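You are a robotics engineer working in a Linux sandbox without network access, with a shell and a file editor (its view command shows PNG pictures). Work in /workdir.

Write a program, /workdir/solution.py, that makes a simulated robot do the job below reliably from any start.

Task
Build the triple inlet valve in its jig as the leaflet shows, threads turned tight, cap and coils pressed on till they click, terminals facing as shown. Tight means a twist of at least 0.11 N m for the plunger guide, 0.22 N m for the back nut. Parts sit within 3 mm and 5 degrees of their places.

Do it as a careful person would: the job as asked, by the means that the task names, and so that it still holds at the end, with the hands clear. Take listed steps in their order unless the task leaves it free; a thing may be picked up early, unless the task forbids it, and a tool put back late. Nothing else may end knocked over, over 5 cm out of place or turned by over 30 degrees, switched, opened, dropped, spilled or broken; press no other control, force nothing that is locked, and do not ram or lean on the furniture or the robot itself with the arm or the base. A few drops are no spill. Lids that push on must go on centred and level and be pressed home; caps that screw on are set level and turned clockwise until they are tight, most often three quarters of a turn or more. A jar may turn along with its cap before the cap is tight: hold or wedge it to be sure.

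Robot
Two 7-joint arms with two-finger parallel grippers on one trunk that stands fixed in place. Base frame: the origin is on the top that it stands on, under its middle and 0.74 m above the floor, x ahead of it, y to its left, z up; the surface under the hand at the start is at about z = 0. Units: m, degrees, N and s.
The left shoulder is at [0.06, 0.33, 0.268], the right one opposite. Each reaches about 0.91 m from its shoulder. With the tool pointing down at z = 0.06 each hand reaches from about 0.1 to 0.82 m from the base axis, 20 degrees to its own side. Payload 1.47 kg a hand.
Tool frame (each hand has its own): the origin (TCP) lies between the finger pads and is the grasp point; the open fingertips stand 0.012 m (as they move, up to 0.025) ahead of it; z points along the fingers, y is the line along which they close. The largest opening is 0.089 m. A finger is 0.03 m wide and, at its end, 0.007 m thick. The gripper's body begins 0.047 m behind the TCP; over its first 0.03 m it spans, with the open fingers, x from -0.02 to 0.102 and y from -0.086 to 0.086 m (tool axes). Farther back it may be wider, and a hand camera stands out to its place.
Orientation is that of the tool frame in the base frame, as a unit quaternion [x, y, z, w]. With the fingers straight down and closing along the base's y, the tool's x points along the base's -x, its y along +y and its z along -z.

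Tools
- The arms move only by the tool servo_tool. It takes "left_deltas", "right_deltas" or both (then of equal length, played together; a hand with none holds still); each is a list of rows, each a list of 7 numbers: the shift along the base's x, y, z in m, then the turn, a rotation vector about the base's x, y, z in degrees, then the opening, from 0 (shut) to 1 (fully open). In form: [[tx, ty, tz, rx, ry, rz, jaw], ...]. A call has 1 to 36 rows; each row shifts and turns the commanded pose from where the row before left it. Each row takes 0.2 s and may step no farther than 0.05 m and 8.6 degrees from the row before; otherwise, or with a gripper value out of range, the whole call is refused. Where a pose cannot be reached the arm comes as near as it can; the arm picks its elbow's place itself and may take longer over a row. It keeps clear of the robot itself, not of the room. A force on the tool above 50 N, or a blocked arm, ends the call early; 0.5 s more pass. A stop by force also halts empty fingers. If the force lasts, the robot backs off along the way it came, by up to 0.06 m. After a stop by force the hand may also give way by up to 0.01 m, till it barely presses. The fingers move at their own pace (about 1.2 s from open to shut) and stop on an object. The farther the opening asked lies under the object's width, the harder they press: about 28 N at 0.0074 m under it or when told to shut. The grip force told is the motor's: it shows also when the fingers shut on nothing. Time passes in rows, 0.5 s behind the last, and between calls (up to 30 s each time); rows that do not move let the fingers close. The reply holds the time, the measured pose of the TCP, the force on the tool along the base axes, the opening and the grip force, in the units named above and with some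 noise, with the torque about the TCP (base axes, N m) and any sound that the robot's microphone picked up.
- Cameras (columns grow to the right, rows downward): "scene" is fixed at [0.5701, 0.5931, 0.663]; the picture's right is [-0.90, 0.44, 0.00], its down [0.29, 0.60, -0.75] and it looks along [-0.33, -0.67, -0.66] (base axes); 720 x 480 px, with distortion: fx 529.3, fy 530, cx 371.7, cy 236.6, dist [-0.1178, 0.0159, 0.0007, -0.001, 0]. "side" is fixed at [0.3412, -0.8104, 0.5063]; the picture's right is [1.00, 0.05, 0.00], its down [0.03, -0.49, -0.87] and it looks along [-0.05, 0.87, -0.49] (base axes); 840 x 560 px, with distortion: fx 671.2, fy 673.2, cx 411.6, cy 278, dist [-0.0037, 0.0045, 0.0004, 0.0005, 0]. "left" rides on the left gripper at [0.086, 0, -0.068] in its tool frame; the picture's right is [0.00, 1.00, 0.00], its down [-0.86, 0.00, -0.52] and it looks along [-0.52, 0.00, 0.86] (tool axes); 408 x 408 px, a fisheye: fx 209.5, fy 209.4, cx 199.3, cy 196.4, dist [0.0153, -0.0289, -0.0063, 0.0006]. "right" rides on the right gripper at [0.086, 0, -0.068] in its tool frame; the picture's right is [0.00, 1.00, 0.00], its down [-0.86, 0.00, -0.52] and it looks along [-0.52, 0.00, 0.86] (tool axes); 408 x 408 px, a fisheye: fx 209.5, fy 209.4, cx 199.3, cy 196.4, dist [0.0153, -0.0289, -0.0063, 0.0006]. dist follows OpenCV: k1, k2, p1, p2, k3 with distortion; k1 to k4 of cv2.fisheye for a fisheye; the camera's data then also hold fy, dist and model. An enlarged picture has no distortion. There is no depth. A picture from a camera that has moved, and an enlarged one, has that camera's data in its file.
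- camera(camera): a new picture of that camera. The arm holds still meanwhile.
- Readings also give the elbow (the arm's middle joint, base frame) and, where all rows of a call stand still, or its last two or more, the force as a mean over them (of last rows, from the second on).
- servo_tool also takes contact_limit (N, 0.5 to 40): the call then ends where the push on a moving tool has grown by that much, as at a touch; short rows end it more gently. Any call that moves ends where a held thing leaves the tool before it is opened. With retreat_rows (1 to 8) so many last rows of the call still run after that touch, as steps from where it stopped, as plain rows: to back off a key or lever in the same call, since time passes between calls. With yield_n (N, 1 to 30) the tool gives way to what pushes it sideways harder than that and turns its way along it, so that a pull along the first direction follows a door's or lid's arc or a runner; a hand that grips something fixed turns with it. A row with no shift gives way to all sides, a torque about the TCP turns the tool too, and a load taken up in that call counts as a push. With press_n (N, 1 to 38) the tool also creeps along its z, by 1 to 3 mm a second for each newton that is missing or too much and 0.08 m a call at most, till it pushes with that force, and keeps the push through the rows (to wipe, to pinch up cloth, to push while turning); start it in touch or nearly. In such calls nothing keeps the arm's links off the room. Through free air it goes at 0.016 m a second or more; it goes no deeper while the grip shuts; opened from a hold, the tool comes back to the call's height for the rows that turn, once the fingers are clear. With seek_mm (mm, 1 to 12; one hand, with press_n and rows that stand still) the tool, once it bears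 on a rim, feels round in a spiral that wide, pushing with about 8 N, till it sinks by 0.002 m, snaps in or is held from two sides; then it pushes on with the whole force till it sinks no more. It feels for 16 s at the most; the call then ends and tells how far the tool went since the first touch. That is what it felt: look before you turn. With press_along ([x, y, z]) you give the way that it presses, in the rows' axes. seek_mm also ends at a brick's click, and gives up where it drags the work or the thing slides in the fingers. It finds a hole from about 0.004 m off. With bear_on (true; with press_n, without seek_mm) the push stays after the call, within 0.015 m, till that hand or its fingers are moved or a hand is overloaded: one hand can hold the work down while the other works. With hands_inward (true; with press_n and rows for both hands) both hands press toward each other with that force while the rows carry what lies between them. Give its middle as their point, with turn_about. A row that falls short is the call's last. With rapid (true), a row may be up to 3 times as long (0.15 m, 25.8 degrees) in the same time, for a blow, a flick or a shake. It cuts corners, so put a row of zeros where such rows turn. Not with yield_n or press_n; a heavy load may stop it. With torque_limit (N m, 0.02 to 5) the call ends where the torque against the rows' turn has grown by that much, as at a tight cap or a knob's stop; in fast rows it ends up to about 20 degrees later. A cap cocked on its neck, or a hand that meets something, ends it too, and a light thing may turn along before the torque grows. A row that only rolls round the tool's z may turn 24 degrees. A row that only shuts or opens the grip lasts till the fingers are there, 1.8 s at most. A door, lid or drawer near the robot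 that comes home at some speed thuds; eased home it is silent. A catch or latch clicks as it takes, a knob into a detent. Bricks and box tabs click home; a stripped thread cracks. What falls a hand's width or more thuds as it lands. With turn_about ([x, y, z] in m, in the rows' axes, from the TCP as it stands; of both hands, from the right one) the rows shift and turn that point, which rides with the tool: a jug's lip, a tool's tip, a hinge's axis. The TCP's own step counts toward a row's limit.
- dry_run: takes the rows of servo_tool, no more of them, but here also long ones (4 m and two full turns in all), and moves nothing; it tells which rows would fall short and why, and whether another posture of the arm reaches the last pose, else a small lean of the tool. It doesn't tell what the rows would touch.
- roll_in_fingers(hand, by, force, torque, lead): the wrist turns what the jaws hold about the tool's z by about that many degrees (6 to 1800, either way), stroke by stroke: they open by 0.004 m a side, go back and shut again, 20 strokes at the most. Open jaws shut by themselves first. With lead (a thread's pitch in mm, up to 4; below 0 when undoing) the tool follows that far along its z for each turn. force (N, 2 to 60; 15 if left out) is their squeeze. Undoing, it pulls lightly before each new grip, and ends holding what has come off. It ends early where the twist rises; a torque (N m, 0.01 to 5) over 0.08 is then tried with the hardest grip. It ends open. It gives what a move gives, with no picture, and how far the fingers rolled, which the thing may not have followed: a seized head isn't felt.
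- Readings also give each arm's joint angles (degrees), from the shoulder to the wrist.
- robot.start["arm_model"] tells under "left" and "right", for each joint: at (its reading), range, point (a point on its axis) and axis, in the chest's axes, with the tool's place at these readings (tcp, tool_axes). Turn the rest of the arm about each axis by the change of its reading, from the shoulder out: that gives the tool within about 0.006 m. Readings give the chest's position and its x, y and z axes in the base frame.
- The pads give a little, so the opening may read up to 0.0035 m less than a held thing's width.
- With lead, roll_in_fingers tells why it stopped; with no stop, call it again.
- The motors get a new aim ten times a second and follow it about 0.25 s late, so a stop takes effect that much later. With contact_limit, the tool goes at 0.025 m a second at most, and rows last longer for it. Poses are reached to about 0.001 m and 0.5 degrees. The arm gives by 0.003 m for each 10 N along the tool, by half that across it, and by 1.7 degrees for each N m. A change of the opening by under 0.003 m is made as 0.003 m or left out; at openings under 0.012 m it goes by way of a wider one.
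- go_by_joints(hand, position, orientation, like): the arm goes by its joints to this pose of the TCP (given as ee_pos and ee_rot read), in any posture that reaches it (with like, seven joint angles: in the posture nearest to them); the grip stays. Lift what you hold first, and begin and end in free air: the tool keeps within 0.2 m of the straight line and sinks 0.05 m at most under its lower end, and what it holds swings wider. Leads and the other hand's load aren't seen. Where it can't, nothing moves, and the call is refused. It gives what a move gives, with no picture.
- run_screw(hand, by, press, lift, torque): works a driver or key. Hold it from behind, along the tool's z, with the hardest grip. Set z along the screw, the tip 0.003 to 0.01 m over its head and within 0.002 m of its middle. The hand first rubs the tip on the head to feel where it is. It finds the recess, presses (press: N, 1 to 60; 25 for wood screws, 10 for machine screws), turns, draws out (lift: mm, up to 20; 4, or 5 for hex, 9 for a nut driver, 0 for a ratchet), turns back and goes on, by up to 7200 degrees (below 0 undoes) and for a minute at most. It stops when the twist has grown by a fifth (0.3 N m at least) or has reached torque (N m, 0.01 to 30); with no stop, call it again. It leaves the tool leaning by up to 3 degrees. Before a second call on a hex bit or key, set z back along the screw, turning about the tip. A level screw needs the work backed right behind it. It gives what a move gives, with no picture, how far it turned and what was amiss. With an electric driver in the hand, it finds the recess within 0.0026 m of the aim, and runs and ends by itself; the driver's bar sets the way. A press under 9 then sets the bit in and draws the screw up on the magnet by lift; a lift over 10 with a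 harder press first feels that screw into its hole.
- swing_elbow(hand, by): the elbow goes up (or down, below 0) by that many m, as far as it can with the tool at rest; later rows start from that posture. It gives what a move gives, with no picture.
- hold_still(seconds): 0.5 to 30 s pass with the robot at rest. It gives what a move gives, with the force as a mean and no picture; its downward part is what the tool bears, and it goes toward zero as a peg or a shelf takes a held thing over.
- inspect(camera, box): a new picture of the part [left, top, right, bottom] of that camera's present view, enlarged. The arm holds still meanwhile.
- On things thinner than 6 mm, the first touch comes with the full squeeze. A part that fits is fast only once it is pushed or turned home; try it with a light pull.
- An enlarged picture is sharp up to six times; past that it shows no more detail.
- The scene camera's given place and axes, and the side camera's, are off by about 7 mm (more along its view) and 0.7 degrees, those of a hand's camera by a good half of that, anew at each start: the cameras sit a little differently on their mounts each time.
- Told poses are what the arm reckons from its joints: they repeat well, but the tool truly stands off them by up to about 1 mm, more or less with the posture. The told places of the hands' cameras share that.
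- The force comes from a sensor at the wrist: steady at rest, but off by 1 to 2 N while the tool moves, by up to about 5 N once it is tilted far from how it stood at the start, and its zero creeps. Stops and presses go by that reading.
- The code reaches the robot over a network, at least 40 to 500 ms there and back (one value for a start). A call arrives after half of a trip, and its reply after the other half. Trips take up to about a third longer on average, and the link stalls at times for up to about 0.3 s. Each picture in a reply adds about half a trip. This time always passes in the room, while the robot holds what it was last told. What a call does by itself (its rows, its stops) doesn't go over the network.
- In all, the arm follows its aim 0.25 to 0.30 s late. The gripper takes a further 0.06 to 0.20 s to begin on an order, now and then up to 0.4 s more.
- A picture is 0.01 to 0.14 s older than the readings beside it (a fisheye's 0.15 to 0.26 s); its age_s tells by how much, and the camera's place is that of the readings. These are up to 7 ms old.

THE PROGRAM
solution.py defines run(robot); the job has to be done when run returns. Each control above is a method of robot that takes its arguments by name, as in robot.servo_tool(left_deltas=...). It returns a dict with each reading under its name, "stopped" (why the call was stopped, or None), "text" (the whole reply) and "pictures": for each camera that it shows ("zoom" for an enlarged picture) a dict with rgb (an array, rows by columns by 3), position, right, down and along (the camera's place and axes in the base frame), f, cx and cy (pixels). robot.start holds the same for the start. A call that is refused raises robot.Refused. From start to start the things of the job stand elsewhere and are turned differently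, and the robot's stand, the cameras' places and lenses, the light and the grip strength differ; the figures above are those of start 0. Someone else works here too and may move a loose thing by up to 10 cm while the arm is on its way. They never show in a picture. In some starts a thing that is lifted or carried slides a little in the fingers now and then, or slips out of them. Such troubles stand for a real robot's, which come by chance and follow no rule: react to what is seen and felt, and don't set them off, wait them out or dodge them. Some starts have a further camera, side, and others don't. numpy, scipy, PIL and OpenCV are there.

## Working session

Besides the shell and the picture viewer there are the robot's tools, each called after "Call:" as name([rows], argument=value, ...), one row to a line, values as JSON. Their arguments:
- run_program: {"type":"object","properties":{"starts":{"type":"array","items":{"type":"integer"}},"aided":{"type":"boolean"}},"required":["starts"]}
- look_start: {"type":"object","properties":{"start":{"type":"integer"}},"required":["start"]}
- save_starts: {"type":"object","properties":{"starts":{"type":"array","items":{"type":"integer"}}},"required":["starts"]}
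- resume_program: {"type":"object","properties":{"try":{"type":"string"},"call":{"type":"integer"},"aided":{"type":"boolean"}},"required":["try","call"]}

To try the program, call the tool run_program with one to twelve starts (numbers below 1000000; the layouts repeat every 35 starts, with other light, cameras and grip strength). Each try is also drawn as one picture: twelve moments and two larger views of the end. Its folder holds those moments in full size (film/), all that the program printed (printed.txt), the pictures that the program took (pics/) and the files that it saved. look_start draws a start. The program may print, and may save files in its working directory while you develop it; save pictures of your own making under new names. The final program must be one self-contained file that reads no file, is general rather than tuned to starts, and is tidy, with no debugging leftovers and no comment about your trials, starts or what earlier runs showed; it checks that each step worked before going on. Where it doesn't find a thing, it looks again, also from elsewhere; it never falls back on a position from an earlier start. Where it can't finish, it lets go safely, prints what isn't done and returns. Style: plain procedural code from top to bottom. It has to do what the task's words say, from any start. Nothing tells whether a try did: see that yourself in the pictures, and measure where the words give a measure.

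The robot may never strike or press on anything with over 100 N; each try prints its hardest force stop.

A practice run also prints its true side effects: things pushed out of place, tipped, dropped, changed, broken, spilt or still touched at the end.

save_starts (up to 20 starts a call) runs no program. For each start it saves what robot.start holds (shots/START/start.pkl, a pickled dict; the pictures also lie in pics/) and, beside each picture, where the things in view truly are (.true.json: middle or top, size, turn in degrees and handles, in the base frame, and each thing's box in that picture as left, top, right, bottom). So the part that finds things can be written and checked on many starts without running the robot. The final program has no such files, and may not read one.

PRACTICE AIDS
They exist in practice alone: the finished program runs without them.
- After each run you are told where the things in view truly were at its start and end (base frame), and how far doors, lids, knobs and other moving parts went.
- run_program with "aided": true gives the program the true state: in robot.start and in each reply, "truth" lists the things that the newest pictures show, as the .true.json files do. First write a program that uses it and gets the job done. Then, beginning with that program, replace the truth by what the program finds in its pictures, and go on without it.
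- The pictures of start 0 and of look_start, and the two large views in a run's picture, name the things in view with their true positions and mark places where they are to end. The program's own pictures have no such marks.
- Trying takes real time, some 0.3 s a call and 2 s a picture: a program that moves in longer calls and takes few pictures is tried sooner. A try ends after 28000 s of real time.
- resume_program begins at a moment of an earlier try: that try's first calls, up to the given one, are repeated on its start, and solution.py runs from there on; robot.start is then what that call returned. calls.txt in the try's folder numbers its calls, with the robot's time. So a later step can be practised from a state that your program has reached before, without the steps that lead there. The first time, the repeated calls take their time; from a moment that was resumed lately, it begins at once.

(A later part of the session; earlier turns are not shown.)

```bash
cd /workdir; cat src/c_vision.py
```

```text
# ---------------------------------------------------------------- finding a shape in pictures

MAT_HUE = np.array([-0.25, -0.16])


def project(pic, points):
    q = apply(inverse(pic['eye']), points)
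    return q[..., :2] / np.maximum(q[..., 2:], 1.0) * pic['f'] + pic['centre']


def rays(pic, pixels):
    q = (np.asarray(pixels, float) - pic['centre']) / pic['f']
    return unit(np.concatenate([q, np.ones(q.shape[:-1] + (1,))], -1) @ pic['eye'][:3, :3].T)


def on_level(pic, pixels, height):
    d, eye = rays(pic, pixels), pic['eye'][:3, 3]
    return eye + d * (height - eye[2]) / np.minimum(d[..., 2:], -1e-3)


def in_frame(pic, pixels, margin=2):
    return ((pixels >= margin) & (pixels <= np.array(pic['rgb'].shape[1::-1]) - 1 - margin)).all(-1)


def mm_per_pixel(pic, point):
    return max(apply(inverse(pic['eye']), point)[2], 1.0) / pic['f']


def colour_maps(rgb):
    """How well each pixel suits each colour, judged against the mat; the map of AIR is the mat itself."""
    smooth = cv2.GaussianBlur(rgb.astype(np.float32), (0, 0), 0.8) + 4
    hue = np.log(smooth[..., [0, 2]] / smooth[..., 1:2])
    mat_hue, mat_level = MAT_HUE, 105.0
    for reach in (0.12, 0.08):
        near = norm(hue - mat_hue, axis=-1) < reach
        if near.mean() > 0.05:
            mat_hue, mat_level = np.median(hue[near], 0), np.median(smooth[..., 1][near])
    a, b = np.moveaxis(hue - mat_hue, -1, 0)
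    level = smooth[..., 1] / mat_level

    def over(value, start, full):
        return np.clip((value - start) / (full - start), 0, 1)

    mat = over(np.hypot(a, b), 0.15, 0.08) * over(level, 0.25, 0.4)
    plain = (1 - mat) * over(np.hypot(a - 0.25, b - 0.12), 0.35, 0.22)
    maps = {AIR: mat, DARK: (1 - 0.4 * mat) * over(level, 0.85, 0.55) * over(np.hypot(a - 0.2, b - 0.1), 0.5, 0.3),
            GREY: plain * over(level, 0.3, 0.5), LIGHT: plain * over(level, 0.45, 0.8),
            RED: over(a, 0.6, 0.9), GREEN: over(a + b, -0.25, -0.5) * over(a, -0.1, -0.25),
            BLUE: over(b, 0.35, 0.6) * over(a, 0.3, 0.1), BRASS: over(a - b, 0.25, 0.45) * over(a, 0.9, 0.6) * over(b, 0.05, -0.1),
            METAL: over(norm(np.log(smooth / (cv2.medianBlur(rgb, 41) + 4.0)), axis=-1), 0.08, 0.3),
            PAPER: plain * over(level, 1.0, 1.2)}
    return np.array([maps[c] for c in range(len(maps))], np.float32)


def edge_maps(rgb):
    """How clear an edge each pixel shows, for each of eight directions of its normal."""
    smooth = cv2.GaussianBlur(np.log(rgb.astype(np.float32) + 25), (0, 0), 0.7)
    gx, gy = cv2.Sobel(smooth, cv2.CV_32F, 1, 0) / 8, cv2.Sobel(smooth, cv2.CV_32F, 0, 1) / 8
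    xx, yy, xy = (gx * gx).sum(-1), (gy * gy).sum(-1), (gx * gy).sum(-1)
    strength, angle = np.tanh(np.sqrt(xx + yy) / 0.08), 0.5 * np.arctan2(2 * xy, xx - yy)
    return np.array([strength * np.cos(angle - k * np.pi / 8) ** 8 for k in range(8)], np.float32)


def reduced(pic, factor):
    """A smaller copy of the picture with its edge and colour maps."""
    size = max(16, int(pic['rgb'].shape[1] * min(factor, 1)))
    factor = size / pic['rgb'].shape[1]
    rgb = cv2.resize(pic['rgb'], None, fx=factor, fy=factor, interpolation=cv2.INTER_AREA)
    return dict(eye=pic['eye'], f=pic['f'] * factor, centre=(pic['centre'] + 0.5) * factor - 0.5, rgb=rgb,
                maps=np.pad(np.concatenate([edge_maps(rgb), colour_maps(rgb)]), ((0, 0), (1, 1), (1, 1))))


def unblocked(points, eye, blockers):
    free = np.ones(len(points), bool)
    for model, T in blockers:
        back = inverse(T)
        starts, goal = apply(back, points), apply(back, eye)
        way = unit(goal - starts)
        near = norm(np.cross(model['middle'] - starts, way), axis=1) < model['radius']
        free[near] &= cast(model, starts[near] + way[near], way[near]) == AIR
    return free


def seen_edges(model, T, pic, blockers=(), most=2000):
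    """The model's edge points that the picture can show: in the model's frame, as pixels, and their normals."""
    eye = apply(inverse(T), pic['eye'][:3, 3])
    way = unit(eye - model['points'])
    front1, front2 = (way * model['n1']).sum(1) > 0, (way * model['n2']).sum(1) > 0
    k = np.flatnonzero((front1 != front2) | (model['crease'] & front1))
    k = k[np.linspace(0, len(k) - 1, min(len(k), most)).astype(int)]
    outward = unit(model['n1'][k] * front1[k, None] + model['n2'][k] * front2[k, None])
    outside = model['points'][k] + (outward + 1.5 * way[k]) * model['cell']
    k = k[cast(model, outside, way[k]) == AIR]
    k = k[unblocked(apply(T, model['points'][k]), pic['eye'][:3, 3], blockers)]
    pixels = project(pic, apply(T, model['points'][k]))
    along = unit(project(pic, apply(T, model['points'][k] + 0.1 * unit(np.cross(model['n1'][k], model['n2'][k])))) - pixels)
    return model['points'][k], pixels, along[:, ::-1] * [-1, 1]


def seen_colours(model, T, pic, blockers=()):
    """Pixels on and just around the model, and the colour that each should show."""
    box = project(pic, apply(T, model['rough']))
    low, high = box.min(0), box.max(0)
    step = np.sqrt((high - low).prod() / 300)
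    pixels = np.stack(np.meshgrid(*[np.arange(a - 1.5 * step, b + 2 * step, step) for a, b in zip(low, high)]), -1)
    way = rays(pic, pixels.reshape(-1, 2))
    eye = pic['eye'][:3, 3]
    colours = cast(model, apply(inverse(T), eye), way @ T[:3, :3]).reshape(pixels.shape[:2])
    keep = ndimage.binary_dilation(colours > 0, iterations=2).ravel()
    depth = np.where(colours.ravel() > 0, norm(apply(T, model['middle']) - eye), (eye[2] + 3) / np.maximum(-way[:, 2], 0.1))
    keep &= unblocked(eye + way * depth[:, None], eye, blockers)
    return pixels.reshape(-1, 2)[keep], colours.ravel()[keep]


def colour_weights(colours):
    """Small patches of a colour count for more than their area."""
    weights = np.bincount(colours, minlength=1)[colours] ** -0.5
    return weights / (weights.sum() + 1e-9)


def slide(model, T, small, reach, blockers=()):
    """Slides the posed model over a reduced picture; gives the best score and the pose that has it."""
    _, pixels, normals = seen_edges(model, T, small, blockers, 300)
    patches, colours = seen_colours(model, T, small, blockers)
    channels = np.r_[np.round(np.arctan2(normals[:, 1], normals[:, 0]) * 8 / np.pi).astype(int) % 8, 8 + colours]
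    weights = np.r_[np.full(len(pixels), 0.5 / max(len(pixels), 1)), 0.5 * colour_weights(colours)].astype(np.float32)
    middle = apply(T, model['middle'])
    span = int(np.ceil(reach / mm_per_pixel(small, middle)))
    shifts = np.arange(-span, span + 1, 2 if span > 6 else 1)
    u, v = np.round(np.r_[pixels, patches].T).astype(int)[..., None] + shifts + 1
    maps = small['maps']
    scores = np.tensordot(weights, maps[channels[:, None, None], np.clip(v, 0, maps.shape[1] - 1)[:, :, None],
                                        np.clip(u, 0, maps.shape[2] - 1)[:, None, :]], 1)
    dv, du = np.unravel_index(scores.argmax(), scores.shape)
    return scores.max(), shifted(T, on_level(small, project(small, middle) + shifts[[du, dv]], middle[2]) - middle)


def edges_across(pic, pixels, normals, reach):
    """Along each normal: the offsets, in pixels, of the edges within reach and how clear they are."""
    if 'smooth' not in pic:
        pic['smooth'] = cv2.GaussianBlur(pic['rgb'].astype(np.float32), (0, 0), 0.9)
    offsets = np.arange(-np.ceil(reach) - 2, np.ceil(reach) + 3)
    line = pixels[:, None] + offsets[:, None] * normals[:, None]
    profile = sum(cv2.remap(pic['smooth'], np.float32(line + side * normals[:, None, ::-1] * [-1, 1]), None,
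                            cv2.INTER_LINEAR, borderMode=cv2.BORDER_REPLICATE) for side in (-1.5, 0, 1.5)) / 3
    slope = norm(profile[:, 2:] - profile[:, :-2], axis=-1) / 2
    before, here, after = slope[:, :-2], slope[:, 1:-1], slope[:, 2:]
    peak = (here > before) & (here >= after)
    exact = offsets[2:-2] + peak * 0.5 * (before - after) / np.minimum(before - 2 * here + after, -1e-6)
    contrast = np.maximum(here - 0.6, 0) / (profile[:, 2:-2].mean(-1) + 25)
    return exact, peak * np.tanh(contrast / 0.05)


def fit(model, T, pics, slack, blockers=None, axes=np.eye(3), start=1.5):
    """Draws the model's edges onto the pictures' edges. slack is how far the pose may be off along and
    about the axes (0 holds it fast). Gives the pose, the share of edges found, and the matched points."""
    slack = np.array(slack, float)
    free, moved = slack > 0, np.zeros(6)
    for blur in (start, start / 2.5, 0.0):
        middle, views = apply(T, model['middle']), []
        for k, pic in enumerate(pics):
            points, pixels, normals = seen_edges(model, T, pic, blockers[k] if blockers else ())
            inside = in_frame(pic, pixels, 4)
            if inside.sum() >= 10:
                scale = mm_per_pixel(pic, middle)
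                sigma = max(blur / scale, 0.2 / scale, 0.8)
                points, pixels, normals = points[inside], pixels[inside], normals[inside]
                views.append((pic, points, pixels, normals, sigma, *edges_across(pic, pixels, normals, 3 * sigma + 1)))
        if not views:
            return T, 0.0, []
        for _ in range(6):
            H, g, found, matches = np.zeros((6, 6)), np.zeros(6), [], []
            middle = apply(T, model['middle'])
            for pic, points, pixels, normals, sigma, offsets, clear in views:
                here = apply(T, points)
                now = project(pic, here)
                gaps = offsets - ((now - pixels) * normals).sum(1)[:, None]
                votes = clear * np.exp(-0.5 * (gaps / sigma) ** 2)
                total = votes.sum(1)
                gap, weight = (votes * gaps).sum(1) / (total + 1e-9), total / (total + 0.3)
                pull = np.stack([((project(pic, here + 0.01 * e) - now) * normals).sum(1) * 100 for e in axes.T], 1)
                J = np.c_[pull, np.radians(np.cross((here - middle) @ axes, pull))]
                H += J.T @ (J * weight[:, None]) / sigma ** 2
                g += J.T @ (gap * weight) / sigma ** 2
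                found.append(np.minimum(total, 1))
                matches.append((points, now + gap[:, None] * normals, normals, weight))
            prior, step = 10 / slack[free] ** 2, np.zeros(6)
            step[free] = np.linalg.solve(H[np.ix_(free, free)] + np.diag(prior), g[free] - prior * moved[free])
            moved += step
            spin = turn(*axes @ step[3:])
            T = pose(middle + axes @ step[:3] - spin @ middle, spin) @ T
    return T, np.concatenate(found).mean(), matches
```

```bash
cd /workdir; cat src/d_search.py src/e_map.py
```

```text
# ---------------------------------------------------------------- searching the bench

MAP_CORNER, MAP_SIZE, CELL = np.array([-300.0, -900.0]), (1200, 1800), 2
GROUND = np.stack(np.meshgrid(*[a + np.arange(0, n, CELL) for a, n in zip(MAP_CORNER, MAP_SIZE)], [0], indexing='ij'), -1)[:, :, 0]
SIDE, BACK, LEANING = (1, 0, 0), (0, 0, -1), (0.96, 0, -0.28)
# count: how many the job has; patch: the colour that gives it away, its radius and its height; spin: the yaw after
# which it looks the same (0 if round); rests and odd: its own directions that point up as it lies, or after a fall.
LOOKS = {
    'jig': dict(count=1, patch=(GREY, 60, 6), spin=360, rests=[UP], odd=[]),
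    'body': dict(count=1, patch=(LIGHT, 40, 33), spin=360, rests=[UP], odd=[]),
    'stand': dict(count=1, patch=(DARK, 30, 12), spin=180, rests=[UP], odd=[]),
    'bracket': dict(count=1, patch=(BRASS, 28, 9), spin=180, rests=[UP], odd=[BACK, SIDE]),
    'coil': dict(count=3, patch=(BLUE, 16, 16), spin=360, rests=[UP], odd=[BACK, (-1, 0, 0), (0, 1, 0), (0, -1, 0)]),
    'cap': dict(count=1, patch=(RED, 15, 15), spin=0, rests=[UP], odd=[BACK, SIDE]),
    'limiter': dict(count=1, patch=(GREEN, 9, 10), spin=0, rests=[UP], odd=[SIDE]),
    'nut': dict(count=1, patch=(DARK, 20, 7), spin=0, rests=[UP], odd=[SIDE]),
    'guide': dict(count=3, patch=(GREY, 15, 15), spin=0, rests=[UP, SIDE, LEANING], odd=[]),
    'filter': dict(count=1, patch=(LIGHT, 9, 12), spin=180, rests=[UP], odd=[SIDE, (0, 1, 0), (0.7, 0.7, 0), (0.7, -0.7, 0)]),
    'diaphragm': dict(count=3, patch=(METAL, 10, 6), spin=0, rests=[UP], odd=[BACK, SIDE, LEANING]),
    'plunger': dict(count=3, patch=(METAL, 5, 6), spin=0, rests=[UP, SIDE], odd=[]),
}
SMALL_PARTS = [kind for kind in LOOKS if kind not in ('jig', 'body', 'stand')]
LIKELY, SURE = 0.56, 0.66
THINGS = []  # all that is known to be on the bench: kind, pose, score and whether it is loose


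def middle_of(thing):
    return apply(thing['pose'], MODELS[thing['kind']]['middle'])


def all_of(kind, loose=None):
    return [t for t in THINGS if t['kind'] == kind and loose in (None, t['loose'])]


def forget(thing):
    THINGS[:] = [t for t in THINGS if t is not thing]


def map_cells(points):
    cells = np.clip(points[..., :2] - MAP_CORNER, 0, np.array(MAP_SIZE) - 1).astype(int)
    return cells[..., 0], cells[..., 1]


def heights_of(things):
    heights = np.zeros(MAP_SIZE, np.float32)
    for thing in things:
        skin = apply(thing['pose'], MODELS[thing['kind']]['skin'])
        np.maximum.at(heights, map_cells(skin), np.float32(skin[:, 2]))
    return heights


def disc(radius):
    return cv2.getStructuringElement(cv2.MORPH_ELLIPSE, (2 * radius + 1, 2 * radius + 1))


def floor_at(point):
    """The height of what a loose thing stands on there: the mat or the jig's plate."""
    for jig in all_of('jig'):
        plate, local = SHAPES['jig'][0], apply(inverse(jig['pose']), point)
        if (local[:2] > plate['low'][:2]).all() and (local[:2] < plate['high'][:2]).all():
            return plate['high'][2]
    return 0.0


def resting(kind, rotation, over):
    """The pose of a thing so turned, with its middle over a point and its lowest point on the floor there."""
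    lowest = (MODELS[kind]['rough'] @ rotation[2]).min()
    return pose(np.r_[over[:2] - (rotation @ MODELS[kind]['middle'])[:2], floor_at(over) * (kind != 'jig') - lowest], rotation)


def rest_turns(kind, up):
    step = np.clip(np.round(300 / MODELS[kind]['radius']), 5, 15)
    tipped = Rotation.align_vectors([UP], [up])[0].as_matrix()
    return [turn(z=yaw) @ tipped for yaw in np.arange(0, (LOOKS[kind]['spin'] or 1) if abs(up[2]) == 1 else 360, step)]


def small_for(kind, pic, point):
    """The picture at the scale that suits a search for this kind of thing."""
    level = round(2 * np.log2(min(1.0, mm_per_pixel(pic, point) * 26 / MODELS[kind]['radius'])))
    if level not in pic:
        pic[level] = reduced(pic, 2 ** (level / 2))
    return dict(pic[level], eye=pic['eye'])


def finger_blockers(pic):
    return [(MODELS['finger'], pic['tool'] @ pose((0, side * pic['width'] / 2, tip_ahead(pic['width'])), turn(z=90 - 90 * side)))
            for side in (1, -1)]


def blockers_in(pic, but=None):
    """What may hide a thing in this picture: the hand's own fingers and the other things."""
    return finger_blockers(pic) + [(MODELS[t['kind']], t['pose']) for t in THINGS if t['score'] > LIKELY + 0.04 and t is not but]


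def locate(kind, pic, guesses, reach, but=None, slack=(3, 3, 0, 0, 0, 8), axes=np.eye(3)):
    """Looks for a thing within reach of any of the guessed poses; gives a score from 0 to 1 and its pose."""
    model, best, hidden = MODELS[kind], (0.0, guesses[0]), blockers_in(pic, but)
    small = small_for(kind, pic, apply(guesses[0], model['middle']))
    if not LOOKS[kind]['spin'] and abs(guesses[0][2, 2]) > 0.9:
        slack = (*slack[:5], 0)
    tries = [slide(model, T, small, reach, hidden if len(guesses) < 3 else ()) for T in guesses]
    for rough, T in sorted(tries, key=lambda s: -s[0])[:2]:
        if rough > 0.25:
            T, share, _ = fit(model, T, [pic], slack, [hidden], axes, start=max(1.0, model['radius'] / 15))
            best = max(best, (0.75 * slide(model, T, small, 0, hidden)[0] + 0.25 * share, T), key=lambda s: s[0])
    return best


def search(kind, pics, near, reach, odd=False, but=None):
    """The best of all the ways in which a thing of this kind may lie near a point: found in the first picture
    and borne out by the others. A mostly hidden finding counts for less."""
    found, points = [], MODELS[kind]['rough'][::8]
    for ups, doubt in ((LOOKS[kind]['rests'], 0.0), (LOOKS[kind]['odd'] if odd else [], 0.02)):
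        for up in ups:
            finds = [locate(kind, pics[0], [resting(kind, R, near) for R in rest_turns(kind, up)], reach, but)]
            finds += [locate(kind, pic, [finds[0][1]], 4, but) for pic in pics[1:] if finds[0][0] > 0.45]
            T = pose(np.mean([T[:3, 3] for _, T in finds], 0), finds[0][1][:3, :3])
            seen = np.mean([unblocked(apply(T, points), pic['eye'][:3, 3], blockers_in(pic, but)).mean() for pic in pics])
            found.append((np.mean([score for score, _ in finds]) * min(1, 0.55 + 0.75 * seen) - doubt, T))
    return max(found, key=lambda s: s[0])


def from_above(pic, colour, level, explained=np.zeros((0, 3))):
    """A picture's map of one colour laid onto the ground's grid as if it lay at this level, and what it covers."""
    if 'colours' not in pic:
        pic['colours'] = np.uint8(255 * colour_maps(pic['rgb']))
    pixels, covers = project(pic, explained), np.full_like(pic['colours'][colour], 255)
    covers[tuple(pixels[in_frame(pic, pixels)].astype(int).T[::-1])] = 0
    covers = cv2.erode(covers, disc(5))
    lens = np.array([[pic['f'], 0, pic['centre'][0]], [0, pic['f'], pic['centre'][1]], [0, 0, 1]])
    grid = np.array([[0, CELL, MAP_CORNER[0]], [CELL, 0, MAP_CORNER[1]], [0, 0, level], [0, 0, 1]])
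    laid = cv2.warpPerspective(np.dstack([pic['colours'][colour] & covers, covers]), lens @ inverse(pic['eye'])[:3] @ grid,
                               GROUND.shape[1::-1], flags=cv2.INTER_LINEAR | cv2.WARP_INVERSE_MAP)
    return np.moveaxis(laid, -1, 0) / np.float32(255)


def leads(kind, pics):
    """Unexplained places where the pictures agree on a patch of this kind's colour and size, the likeliest first."""
    colour, radius, level = LOOKS[kind]['patch']
    explained = np.vstack([apply(t['pose'], MODELS['jig']['points'] if (kind, t['kind']) == ('plunger', 'jig')
                                 else MODELS[t['kind']]['skin'][::3]) for t in THINGS if t['score'] > LIKELY + 0.04])
    total, views = sum(from_above(pic, colour, level, explained) for pic in pics)

    def around(spread):
        return cv2.GaussianBlur(total, (0, 0), spread / CELL) / (cv2.GaussianBlur(views, (0, 0), spread / CELL) + 0.5)

    contrast = (around(0.6 * radius) - around(2 * radius + 8)) * MAP['bench']
    peaks = (contrast == ndimage.maximum_filter(contrast, radius + 5)) & (contrast > 0.03)
    return GROUND[peaks][np.argsort(-contrast[peaks])] + level * UP


def views_of(kind, at, pics):
    """The pictures that show a place best: whole, unhidden and from some 25 degrees off the vertical."""
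    ring = at + MODELS[kind]['radius'] * 0.7 * np.array([(0, 0, 0), (1, 0, 0), (-1, 0, 0), (0, 1, 0), (0, -1, 0)])
    rated = [(in_frame(pic, project(pic, 1.7 * ring - 0.7 * at)).mean() + unblocked(ring + 3 * UP, pic['eye'][:3, 3], blockers_in(pic)).mean()
              - abs(unit(pic['eye'][:3, 3] - at)[2] - 0.9), pic) for pic in pics if in_frame(pic, project(pic, at), 8)]
    rated.sort(key=lambda r: -r[0])
    return [pic for rating, pic in rated[:3] if rating > max(1.3, rated[0][0] - 0.3)]


def add_finding(kind, score, T):
    """Keeps the better one where two findings claim the same place."""
    new = dict(kind=kind, score=score, pose=T, loose=kind not in ('jig', 'stand'))
    rivals = [t for t in THINGS if (t['loose'] and new['loose'] or t['kind'] == kind)
              and norm((middle_of(t) - middle_of(new))[:2]) < 0.8 * min(MODELS[k]['radius'] for k in (kind, t['kind']))]
    refuted = any(k == kind and norm(at - middle_of(new)) < 12 for k, at in MAP['empty'])
    if score > (SURE if refuted else LIKELY) and all(t['score'] < score and t['loose'] == new['loose'] for t in rivals):
        for rival in rivals:
            forget(rival)
        THINGS.append(new)


def find_things(pics, kinds, odd=False):
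    """Adds what the pictures show of these kinds, up to the number that the job has."""
    for kind in kinds:
        count, radius = LOOKS[kind]['count'], MODELS[kind]['radius']
        usable = [pic for pic in pics if pic['wide'] == (radius > 50)]
        for at in leads(kind, usable)[:(7 + 7 * count) * (1 + odd)]:
            if sum(t['score'] > SURE for t in all_of(kind)) >= count:
                break
            views = views_of(kind, at, usable)
            if views and all(norm((middle_of(t) - at)[:2]) > 0.8 * radius for t in all_of(kind)):
                score, T = search(kind, views, at, min(0.8 * radius, 30), odd)
                middle = apply(T, MODELS[kind]['middle'])
                if 0.48 < score < SURE:
                    views = sorted(views_of(kind, middle, usable) or views, key=lambda pic, first=views[0]: pic is first)
                    score, T = max((score, T), search(kind, views, middle, 0.4 * radius, odd), key=lambda s: s[0])
                add_finding(kind, score, T)
        for extra in sorted(all_of(kind), key=lambda t: -t['score'])[count:]:
            forget(extra)

# ---------------------------------------------------------------- room for the hand

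SHOULDER = dict(left=np.array([60.0, 330.0]), right=np.array([60.0, -330.0]))
TRAVEL_HEIGHT = 330.0
MAP = {}  # charts of the bench, and lists of places: where things got lost, not to be used, and looked at in vain


def note_ground(pics):
    """Notes where these pictures show bare mat and where paper, and takes the mat's outline for the bench's."""
    for pic in pics:
        mat, seen = from_above(pic, AIR, 0)
        MAP['bare'] = MAP.get('bare', False) | (mat > 0.5)
        if pic['tool'] is not None:
            MAP['views'] = MAP.get('views', 0.01) + seen
            MAP['bright'] = MAP.get('bright', 0) + from_above(pic, PAPER, 0)[0]
    labels = ndimage.label(cv2.erode(cv2.morphologyEx(np.uint8(MAP['bare']), cv2.MORPH_CLOSE, disc(2)), disc(12)))[0]
    inside = np.argwhere((labels > 0) & (np.bincount(labels.ravel())[labels] > 1500))
    corners = np.vstack([inside, np.transpose(map_cells(MAP['robot'])) // CELL])[:, ::-1]
    MAP['bench'] = cv2.fillConvexPoly(np.zeros(labels.shape, np.uint8), cv2.convexHull(np.int32(corners)), 1) > 0


def map_clutter():
    """Gives a height to all ground that is neither bare mat nor a known thing: bins, the leaflet, the walls."""
    heights = np.zeros(GROUND.shape[:2], np.float32)
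    for jig in all_of('jig'):
        known = MAP['known'] = MAP.get('known', False) | (cv2.dilate(heights_of(THINGS), disc(8))[::CELL, ::CELL] > 0)
        near_robot = (GROUND[..., 0] < 60) & (abs(GROUND[..., 1]) < 450)
        taken = cv2.morphologyEx(np.uint8(~(MAP['bare'] | known | near_robot)), cv2.MORPH_OPEN, disc(2))
        depth = ndimage.distance_transform_edt(cv2.morphologyEx(taken, cv2.MORPH_CLOSE, disc(3))) * CELL
        labels, count = ndimage.label(depth > 0)
        heights = np.clip(3.5 * ndimage.maximum(depth, labels, np.arange(count + 1)), 35, 160)[labels]
        solid = np.float32(depth > 0)
        paper = (cv2.blur(solid * np.float32(MAP['bright'] / MAP['views']), (81, 81)) > 0.25 * cv2.blur(solid, (81, 81))) & (heights > 100)
        ahead = cv2.line(np.zeros((141, 141), np.float32), (70, 70), np.int32(70.5 - 70 * jig['pose'][1::-1, 0]), 1)
        slope = 2.4 * CELL * 70 * cv2.filter2D(solid * paper, -1, ahead / ahead.sum())
        heights = solid * np.minimum(np.maximum(heights * ~paper, 20 + slope), 290)
    heights[~MAP['bench']] = 1000
    MAP['clutter'] = np.float32(np.kron(heights, np.ones((CELL, CELL))))
    map_room()


def map_room(but=None):
    """Height maps of all that stands about: a tight one for the fingers and a generous one for the rest."""
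    heights = np.maximum(MAP['clutter'], heights_of([t for t in THINGS if t is not but]))
    MAP['tight'] = cv2.dilate(heights, disc(2))
    MAP['loose'] = cv2.dilate(MAP['tight'], disc(6))


def tip_ahead(width):
    """How far the fingertips stand ahead of the TCP; they swing back as they open."""
    return np.sqrt(55 ** 2 - (width / 2 - 9) ** 2) - 29.8


def box_points(xs, ys, zs, step):
    axes = [np.linspace(a, b, int(abs(b - a) / step) + 2) for a, b in (xs, ys, zs)]
    points = np.stack(np.meshgrid(*axes, indexing='ij'), -1)
    shell = np.ones(points.shape[:3], bool)
    shell[1:-1, 1:-1, 1:-1] = False
    return points[shell]


HAND_BODY = np.vstack([box_points(*box, 11) for box in (
    ((-26, 26), (-52, 52), (-70, -47)), ((-38, 38), (-52, 52), (-150, -70)), ((-58, -33), (-17, 17), (-118, -80)),
    ((72, 108), (-18, 18), (-97, -63)), ((37, 90), (-8, 8), (-125, -90)), ((-42, 42), (-42, 42), (-300, -150)))])


def hand_points(width, opening=None):
    """Points of the fingers, as they close from an opening to a width, and of the rest of the hand."""
    inner, outer, tip = width / 2, (opening or width) / 2, tip_ahead(width)
    finger = np.vstack([box_points((-13.5, 13.5), (inner, outer + 7), (tip - 3, tip), 3),
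                        box_points((-15.5, 15.5), (inner, outer + 7), (tip - 41, tip - 2.5), 3.5),
                        box_points((-9, 9), (outer + 7, outer + 13.5), (tip - 45, tip - 8), 4)])
    knuckle = np.vstack([box_points((-14, 14), (outer, outer + 20 + 12 * k), (tip - 53 - 11 * k, tip - 42 - 11 * k), 11)
                         for k in range(3)])
    return np.vstack([finger, finger * [1, -1, 1]]), np.vstack([knuckle, knuckle * [1, -1, 1], HAND_BODY])


def gap_under(T, points, chart):
    points = apply(T, points)
    return (points[:, 2] - MAP[chart][map_cells(points)]).min()


def has_room(T, shape):
    return gap_under(T, shape[0], 'tight') > 1.2 and gap_under(T, shape[1], 'loose') > 8


def down(heading, lean=0.0):
    """The tool's rotation with its camera towards heading; a positive lean raises the camera's side."""
    return turn(z=heading) @ turn(x=180) @ turn(y=lean)


def stance(hand, T):
    """A tool pose as the wrist's bearing and distance from the shoulder, the TCP's height, twist and lean."""
    out = apply(T, (0, 0, -240))[:2] - SHOULDER[hand]
    bearing = np.degrees(np.arctan2(out[1], out[0]))
    twist = wrap(np.degrees(np.arctan2(T[1, 1], T[0, 1])) + 90 - bearing)
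    return np.array([bearing, norm(out), T[2, 3], twist, np.degrees(np.arctan2(T[2, 0], -T[2, 2]))])


def from_stance(hand, values):
    bearing, distance, height, twist, lean = values
    R = down(bearing + twist, lean)
    return pose(np.r_[SHOULDER[hand] + distance * turn(z=bearing)[:2, 0] + 240 * R[:2, 2], height], R)


def comfortable(hand, T):
    bearing, distance, _, twist, _ = stance(hand, T)
    return abs(bearing) < 150 and 185 < distance < 740 and abs(twist) < 152


def route(hand, start, goal, points, wound=None):
    """Waypoints that swing round the shoulder, lifted to clear whatever lies below; None if walled in.
    wound is the twist that the wrist's own joint tells at the start."""
    a, b = stance(hand, start), stance(hand, goal)
    if wound is not None:
        a[3] = wound + wrap(a[3] - wound)
    length = max(np.radians(abs(b[0] - a[0])) * max(a[1], b[1]), norm(goal[:2, 3] - start[:2, 3]),
                 2.5 * abs(b[3] + b[0] - a[3] - a[0]), 3.5 * abs(b[4] - a[4]))
    if length < 4:
        return [goal]
    count = int(length / 20) + 2
    way = [start] + [from_stance(hand, a + (b - a) * k / count) for k in range(1, count)] + [goal]
    heights = np.array([T[2, 3] + max(0.0, min(22, length) - gap_under(T, points, 'loose' if length > 12 else 'tight'))
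                        for T in way])
    heights = ndimage.maximum_filter1d(heights, 3)
    heights = np.max([h - 20 * abs(np.arange(count + 1) - k) for k, h in enumerate(heights)], 0)
    if heights.max() > max(start[2, 3], goal[2, 3], TRAVEL_HEIGHT) + 1:
        return None
    return [shifted(T, UP * (h - T[2, 3])) for T, h in zip(way, heights)] + [goal]
```

```bash
cd /workdir; cat src/f_arm.py src/g_survey.py src/h_grip.py
```

```text
# ---------------------------------------------------------------- moving and looking

HANDS = ('left', 'right')
SIDE_OF = dict(left=1, right=-1)
FULL_OPENING = 88.7
ARM = dict(left={}, right={})  # the newest readings, the opening asked, the camera's mount and the thing held
LINK = {}


class Setback(Exception):
    """A step did not go as planned; the job looks again and goes on from what it finds."""


def note(reply):
    """Keeps the readings. The aim is the commanded pose, drawn only part of the way to each measured one."""
    for hand in HANDS:
        ARM[hand].update(pose=pose(1000 * np.array(reply[hand + '_ee_pos']),
                                   Rotation.from_quat(reply[hand + '_ee_rot']).as_matrix()),
                         width=1000 * reply[hand + '_gripper_width'], grip=reply[hand + '_gripper_force'],
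                         force=np.array(reply[hand + '_contact_force']), joints=reply[hand + '_joint angles'])
        measured, aim = ARM[hand]['pose'], ARM[hand].get('aim', pose())
        miss = measured[:3, 3] - aim[:3, 3]
        ARM[hand]['aim'] = shifted(measured, -0.7 * miss * (norm(miss) < 1.6 and not reply.get('stopped')))
    LINK['clicked'] |= any(sound in str(reply.get('heard')) for sound in ('snap', 'click'))
    return reply


def told_eye(picture):
    axes = Rotation.from_matrix(np.column_stack([picture[k] for k in ('right', 'down', 'along')])).as_matrix()
    return pose(1000 * np.array(picture['position']), axes)


def straightened(shot):
    """A whole picture of any camera, without its lens's distortion."""
    lens = np.array([[shot['f'], 0, shot['cx']], [0, shot['fy'], shot['cy']], [0, 0, 1]])
    if shot['model'] == 'fisheye':
        f, rgb = 120.0, cv2.fisheye.undistortImage(shot['rgb'], lens, shot['dist'], Knew=np.c_[np.eye(3, 2) * 120, lens[:, 2]])
    else:
        f, rgb = shot['f'], cv2.undistort(shot['rgb'], lens, shot['dist'])
    return dict(rgb=rgb, f=f, centre=lens[:2, 2], eye=told_eye(shot), tool=None)


def connect(robot):
    LINK.update(robot=robot, clicked=False)
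    note(robot.start)
    for hand, arm in ARM.items():
        lens = robot.start['pictures'][hand]
        arm.update(lens=lens, mount=inverse(arm['pose']) @ told_eye(lens), calibrated=False, jaw=FULL_OPENING, held=None)
    THINGS[:] = [dict(kind='mast', pose=pose(), score=1.0, loose=False)] + [
        dict(kind='column', pose=pose((*SHOULDER[hand], 0)), score=1.0, loose=False) for hand in HANDS]
    MAP.clear()
    MAP.update(lost=[], taken=[], empty=[])
    MAP['robot'] = np.vstack([apply(arm['pose'], HAND_BODY * 1.25) for arm in ARM.values()])
    note_ground([straightened(shot) for shot in robot.start['pictures'].values()])
    map_clutter()


def rows_along(hand, way, step, twist):
    rows, last = [], ARM[hand]['aim']
    for T in way:
        shift, spin = T[:3, 3] - last[:3, 3], turn_of(T[:3, :3] @ last[:3, :3].T)
        count = int(np.ceil(max(norm(shift) / step, norm(spin) / twist) - 1e-4))
        if count:
            rows += [[*map(float, shift / count / 1000), *map(float, spin / count), ARM[hand]['jaw'] / FULL_OPENING]] * count
            last = T
    return rows


def still(hand, count):
    return [[0.0] * 6 + [ARM[hand]['jaw'] / FULL_OPENING]] * count


def play(hand, rows, **options):
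    for k in range(0, len(rows), 36):
        reply = LINK['robot'].servo_tool(**{hand + '_deltas': rows[k:k + 36]}, **options)
        ARM[hand]['aim'] = shifted(ARM[hand]['aim'], 1000 * np.sum(rows[k:k + 36], 0)[:3])
        note(reply)
        if reply['stopped']:
            break
    return reply


def move(hand, way, step=30.0, twist=8.0, rest=1, **options):
    return play(hand, rows_along(hand, way, step, twist) + still(hand, rest), **options)


def set_opening(hand, width):
    ARM[hand]['jaw'] = float(np.clip(width, 0, FULL_OPENING))
    play(hand, still(hand, 2))


def bulk(hand, width=None, held=None):
    """All points that travel with the tool."""
    held = held or ARM[hand]['held']
    fingers, rest = hand_points(width or max(ARM[hand]['width'], ARM[hand]['jaw']))
    load = [apply(held['in_hand'], MODELS[held['kind']]['rough'])] if held else []
    return np.vstack([fingers[::3], rest] + load)


def way_to(hand, goal, points=None):
    return route(hand, ARM[hand]['pose'], goal, bulk(hand) if points is None else points,
                 SIDE_OF[hand] * ARM[hand]['joints'][6])


def reachable(hand, way):
    """Asks the robot whether the arm can follow these waypoints from where it stands."""
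    if way is None:
        return False
    bends = [0.0] + [norm(a[:3, 3] - 2 * b[:3, 3] + c[:3, 3]) + 9 * (k % 3 == 0)
                     for k, (a, b, c) in enumerate(zip(way, way[1:], way[2:]))] + [1e9]
    rows = rows_along(hand, [way[k] for k in sorted(np.argsort(bends[-len(way):])[-30:])], 1000, 120)
    try:
        return not rows or 'fall short' not in LINK['robot'].dry_run(**{hand + '_deltas': rows[:36]})['text']
    except LINK['robot'].Refused:
        return False


def travel(hand, goal, rest=1):
    way = way_to(hand, goal)
    if way is None:
        raise Setback('there is no free way for the %s hand' % hand)
    reply = move(hand, way, rest=rest)
    if reply['stopped'] or norm(ARM[hand]['pose'][:3, 3] - goal[:3, 3]) > 6:
        raise Setback('the %s hand did not arrive: %s' % (hand, reply['stopped'] or 'it fell short'))


def park(hand):
    """Takes a hand out of the other one's way, to the outermost place that the bench has room for."""
    for bearing in SIDE_OF[hand] * np.array([45, 70, 95, 20, 0, -20]):
        spot = from_stance(hand, (bearing, 280, TRAVEL_HEIGHT, -np.clip(bearing, -45, 45), 0))
        if norm(ARM[hand]['pose'] - spot) < 8:
            return
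        if way_to(hand, spot):
            return travel(hand, spot, rest=0)


def other(hand):
    return HANDS[1 - HANDS.index(hand)]


def picture(hand, box, wide=False):
    arm = ARM[hand]
    shot = LINK['robot'].inspect(camera=hand, box=[float(v) for v in box])['pictures']['zoom']
    return dict(rgb=shot['rgb'], f=shot['f'], centre=np.array([shot['cx'], shot['cy']]), hand=hand, tool=arm['pose'],
                eye=arm['pose'] @ arm['mount'], width=arm['width'], wide=wide)


def close_up(hand, point, half, wide=False):
    """An enlarged picture that shows at least half (mm) to each side of a point."""
    lens, q = ARM[hand]['lens'], apply(inverse(ARM[hand]['pose'] @ ARM[hand]['mount']), point)
    angle = np.arctan2(norm(q[:2]), q[2])
    radius = lens['f'] * angle * (1 + sum(k * angle ** (2 * n + 2) for n, k in enumerate(lens['dist'])))
    size = np.clip(lens['f'] * np.arctan(half / norm(q)), 30, 150)
    centre = np.clip(np.array([lens['cx'], lens['cy']]) + radius * unit(q[:2]), size, 407 - size)
    return picture(hand, np.r_[centre - size, centre + size], wide)


def tiles(hand):
    return [picture(hand, (u, v, u + 115, v + 115)) for v in (45, 140) for u in (90, 195)] + [
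        picture(hand, (85, 45, 315, 275), wide=True)]


def viewpoint(hand, point, heading, lean, distance):
    """The tool pose whose camera looks straight at a point from a distance."""
    eye = pose((0, 0, 0), down(heading, lean)) @ ARM[hand]['mount']
    return pose(point - distance * eye[:3, 2] - eye[:3, 3], down(heading, lean))


def raised(hand, T, gap=15.0):
    return shifted(T, UP * max(0.0, gap - gap_under(T, bulk(hand), 'loose')))


def bearing_of(hand, point):
    return np.degrees(np.arctan2(*(point[:2] - SHOULDER[hand])[::-1]))


# ---------------------------------------------------------------- the first look round

DICE = np.random.default_rng(1)


def covered(hand, T, cells):
    """Which of these points of the ground the tiles show from a tool pose."""
    eye = T @ ARM[hand]['mount']
    q, sight = apply(inverse(eye), cells), eye[:2, 3] - cells[:, :2]
    seen = (abs(q[:, 0]) < 0.5 * q[:, 2]) & (q[:, 1] > -0.72 * q[:, 2]) & (q[:, 1] < 0.24 * q[:, 2])
    for post in (*SHOULDER.values(), np.array([-30.0, 0.0])):
        along = np.clip(((post - cells[:, :2]) * sight).sum(1) / (sight * sight).sum(1), 0, 1)
        seen &= norm(cells[:, :2] + along[:, None] * sight - post, axis=1) > 55
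    return seen


def survey(around, reach):
    """Pictures the mat within reach of a point from above, each place twice, from stations drawn afresh."""
    pics, cells = [], GROUND[::12, ::12].reshape(-1, 3)
    cells = cells[norm((cells - around)[:, :2], axis=1) < reach]
    wanted, hands = np.ones(len(cells)), HANDS if around[1] >= 0 else HANDS[::-1]
    for hand in hands:
        park(other(hand))
        set_opening(hand, FULL_OPENING)
        spots = [from_stance(hand, v) for v in DICE.uniform((-145, 200, TRAVEL_HEIGHT, -130, 0), (145, 680, TRAVEL_HEIGHT, 130, 0), (700, 5))]
        sights = np.array([covered(hand, T, cells) for T in spots], float)
        mine = (cells[:, 1] * SIDE_OF[hand] > -60) | (hand == hands[-1] or reach < 300)
        for _ in range(40):
            on_mat = ndimage.maximum_filter(MAP['bare'], 15) & MAP['bench']
            worth = sights @ (wanted * mine * on_mat[tuple(np.array(map_cells(cells)) // CELL)])
            effort = [norm((stance(hand, T) - stance(hand, ARM[hand]['pose'])) * (1, 0.2, 0, 0.5, 0)) for T in spots]
            order = np.argsort(-worth / (np.array(effort) + 150))
            k = next((k for k in order[:150] if worth[k] > min(12, 0.1 * len(cells)) and way_to(hand, spots[k])), None)
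            if k is None:
                break
            if reachable(hand, way_to(hand, spots[k])):
                travel(hand, spots[k], rest=2)
                pics += tiles(hand)
                wanted = np.where(sights[k] > 0, np.where(wanted == 1, 0.3, 0), wanted)
                note_ground(pics[-5:])
                map_clutter()
            sights[k] = 0
    return pics


def calibrate(hand):
    """Finds how the camera really sits on the hand, from views of the jig from several sides."""
    jig, arm, model = all_of('jig')[0], ARM[hand], MODELS['jig']
    aim = apply(jig['pose'], (15, 0, 20))
    park(other(hand))
    set_opening(hand, FULL_OPENING)
    pics = []
    for twist, lean, distance in ((135, 0, 215), (90, 25, 230), (45, 0, 200), (0, -12, 215), (0, 25, 200),
                                  (-45, 0, 240), (-90, 25, 200), (-90, 0, 215), (-135, 0, 215)):
        spot = raised(hand, viewpoint(hand, aim, bearing_of(hand, aim) + twist * SIDE_OF[hand], lean, distance))
        if comfortable(hand, spot) and reachable(hand, way_to(hand, spot)):
            travel(hand, spot, rest=3)
            pics.append(close_up(hand, aim, 95, wide=True))
    if len(pics) < 4:
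        raise Setback('the %s hand cannot look at the jig' % hand)
    T = jig['pose']
    for first in (True, False, False):
        views = []
        for pic in pics:
            pic['eye'], hidden = pic['tool'] @ arm['mount'], finger_blockers(pic)
            own = locate('jig', pic, [T], 20, jig, (8, 8, 8, 0.5, 0.5, 2))[1] if first else T
            views += [(pic, *m) for m in fit(model, own, [pic], (2, 2, 2, 0.5, 0.5, 0.5), [hidden])[2]]

        def misses(x):
            mount, place = arm['mount'] @ pose(x[:3], turn(*x[3:6])), T @ pose(x[6:9], turn(z=x[9]))
            return np.concatenate([((project(dict(pic, eye=pic['tool'] @ mount), apply(place, points)) - pixels)
                                    * normals).sum(1) * weights for pic, points, pixels, normals, weights in views])

        x = least_squares(misses, np.zeros(10), loss='soft_l1', f_scale=0.5).x
        arm['mount'], T = arm['mount'] @ pose(x[:3], turn(*x[3:6])), T @ pose(x[6:9], turn(z=x[9]))
    if np.median(abs(misses(np.zeros(10)))) > 0.5:
        raise Setback('the %s camera does not make out the jig' % hand)
    jig['pose'], arm['calibrated'] = T, True



# ---------------------------------------------------------------- choosing a grip

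def grip_at(span, width, tip, across=None, x=0.0, give=9.0):
    """span: the heights between which the pads touch; tip: the height of the fingertips; across: the way the jaws
    close, None if any way round will do; give: how far under the width they are told to close."""
    return dict(line=np.array([(x, 0, z) for z in np.arange(*span, 0.5)]), width=width, tip=tip, across=across, give=give)


# The first grip of each kind is the one to mount it with; the others only serve to move it.
GRIPS = {
    'body': [grip_at((24, 44), 29.8, 28, (0, 1, 0), INLET), grip_at((46, 61), 25.2, 46.5, None, INLET)],
    'bracket': [grip_at((0, 9), 36, 2.2, (1, 0, 0))],
    'nut': [grip_at((0, 9.3), 37.4, 2.5)],
    'limiter': [grip_at((1, 10), 18, 5.5)],
    'filter': [grip_at((2, 14), 18, 8)],
    'cap': [grip_at((0, 17), 31, 7)],
    'diaphragm': [grip_at((5.5, 13), 13, 7.5, give=3), grip_at((0.5, 5), 18.1, 1.5, give=3)],
    'plunger': [grip_at((1, 21), 8, 10)],
    'guide': [grip_at((19, 46), 12.9, 23), grip_at((1, 17), 30.6, 4)],
    'coil': [grip_at((0, 26.5), 31, 11, (0, 1, 0))],
}
HOVER = 55.0


def above(T, height=HOVER):
    return shifted(T, height * UP)


def grasps(thing, grips, leans, shifts):
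    """Tool poses that have room to take the thing, each as deep as it can be, with a cost and its grip."""
    P, model, found = thing['pose'], MODELS[thing['kind']], []
    standing = abs(P[2, 2]) > 0.9
    for order, grip in enumerate(grips):
        line, tip, shape = apply(P, grip['line']), tip_ahead(grip['width']), hand_points(grip['width'], grip['width'] + 8)
        pads = hand_points(grip['width'] + 3)[0]
        across = P[:3, :3] @ grip['across'] if grip['across'] else np.cross(P[:3, 2], UP)
        headings = np.degrees(np.arctan2(across[1], across[0])) + np.array([90, 270] if abs(across[2]) < 0.2 else [])
        if standing and not grip['across']:
            headings = np.arange(0, 360, 15)
        deepest = grip['line'][:, 2].mean() - grip['tip'] if P[2, 2] > 0.9 else 10
        for heading, lean, shift in itertools.product(headings, leans, shifts):
            R = down(heading, lean)
            for depth in np.arange(deepest, deepest - 14, -1):
                T = pose(line.mean(0) - R @ (shift, 0, tip - depth), R)
                q = apply(inverse(T), line)
                touch = 0.5 * ((abs(q[:, 0]) < 13.5) & (q[:, 2] < tip)).sum()
                if touch > 3.4 and has_room(T, shape) and not colour_at(model, apply(inverse(P) @ T, pads)).any():
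                    snug = not has_room(T, hand_points(grip['width'], grip['width'] + 16))
                    found.append((order + snug + abs(lean) / 40 + abs(shift) / 6 + 6 / touch + 0.1 * (deepest - depth), T, grip))
                    break
    return found


def strain(hand, T):
    """How awkward a tool pose is for the arm."""
    bearing, distance, _, twist, _ = stance(hand, T)
    inward = -turn(z=bearing)[:, 0] @ T[:3, 2]
    return ((distance - 400) / 200) ** 2 + (twist / 120) ** 2 + (bearing / 110) ** 2 + 3 * max(inward, 0)


def endings(hand, held, goals, sweep=(0,)):
    """The goals that this hold can serve and the tool's pose at each, the easiest first.
    The hand must have room there when it is turned by each angle of sweep."""
    width, found = held['grip']['width'], []
    shape = hand_points(width + 4, width + (18 if len(sweep) > 1 else 4))
    for k, goal in enumerate(goals):
        end = goal @ inverse(held['in_hand'])
        turned = [end @ pose((0, 0, 0), turn(z=angle)) for angle in sweep]
        if abs(end[2, 1]) < 0.1 and end[2, 2] < -0.6 and all(comfortable(hand, E) and has_room(E, shape) for E in turned):
            found.append((strain(hand, end) + 2 * k / len(goals) * (norm((goals[0] - goals[-1])[:, 3]) > 10), goal, end))
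    return [(goal, end) for _, goal, end in sorted(found, key=lambda e: e[0])]


def plan(thing, options, goals, sweep=(0,)):
    """Chooses a hand, one of the grasps and one of the goals that the arm can serve in one go."""
    picks = [(cost + strain(hand, T) + ((norm(goals[0][:2, 3] - SHOULDER[hand]) - 400) / 200) ** 2, hand, T, grip)
             for cost, T, grip in options for hand in HANDS if comfortable(hand, T)]
    refused = dict(left=[], right=[])

    def hopeful(hand, T):
        near = [(abs(stance(hand, T) - s) < (8, 20, 50, 40, 12)).all() for s in refused[hand]]
        return len(near) < 30 and not any(near)

    def allowed(hand, way, T):
        if way and reachable(hand, way):
            return True
        refused[hand].append(stance(hand, T))
        return False

    for _, hand, T, grip in sorted(picks, key=lambda p: p[0]):
        held = dict(kind=thing['kind'], in_hand=inverse(T) @ thing['pose'], grip=grip)
        ends = hopeful(hand, T) and [(goal, end) for goal, end in endings(hand, held, goals, sweep) if hopeful(hand, end)]
        way = ends and way_to(hand, above(T))
        if way:
            park(other(hand))
            way += [T, above(T)]
            for goal, end in ends if allowed(hand, way, T) else []:
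                onward = hopeful(hand, end) and route(hand, above(T), above(end), bulk(hand, grip['width'], held))
                if onward and allowed(hand, way + onward + [end], end):
                    return hand, held, goal
    return None


def free_spots(near):
    """Places on the mat with room all round, the handiest first."""
    ground, jig = GROUND[::2, ::2], all_of('jig')[0]['pose'][:3, 3]
    free = MAP['tight'][::2 * CELL, ::2 * CELL] < 1
    for point in MAP['taken']:
        free &= norm((ground - point)[..., :2], axis=-1) > 20
    room = ndimage.distance_transform_edt(free) * 2 * CELL
    handy = np.min([abs(norm(ground[..., :2] - s, axis=-1) - 380) for s in SHOULDER.values()], 0)
    merit = np.minimum(room, 85) - 0.1 * handy - 0.05 * norm(ground - near, axis=-1) - 0.08 * norm(ground - jig, axis=-1)
    peaks = (merit == ndimage.maximum_filter(merit, 25)) & (room > 40) & (ground[..., 0] > 120)
    return ground[peaks][np.argsort(-merit[peaks])[:6]]
```

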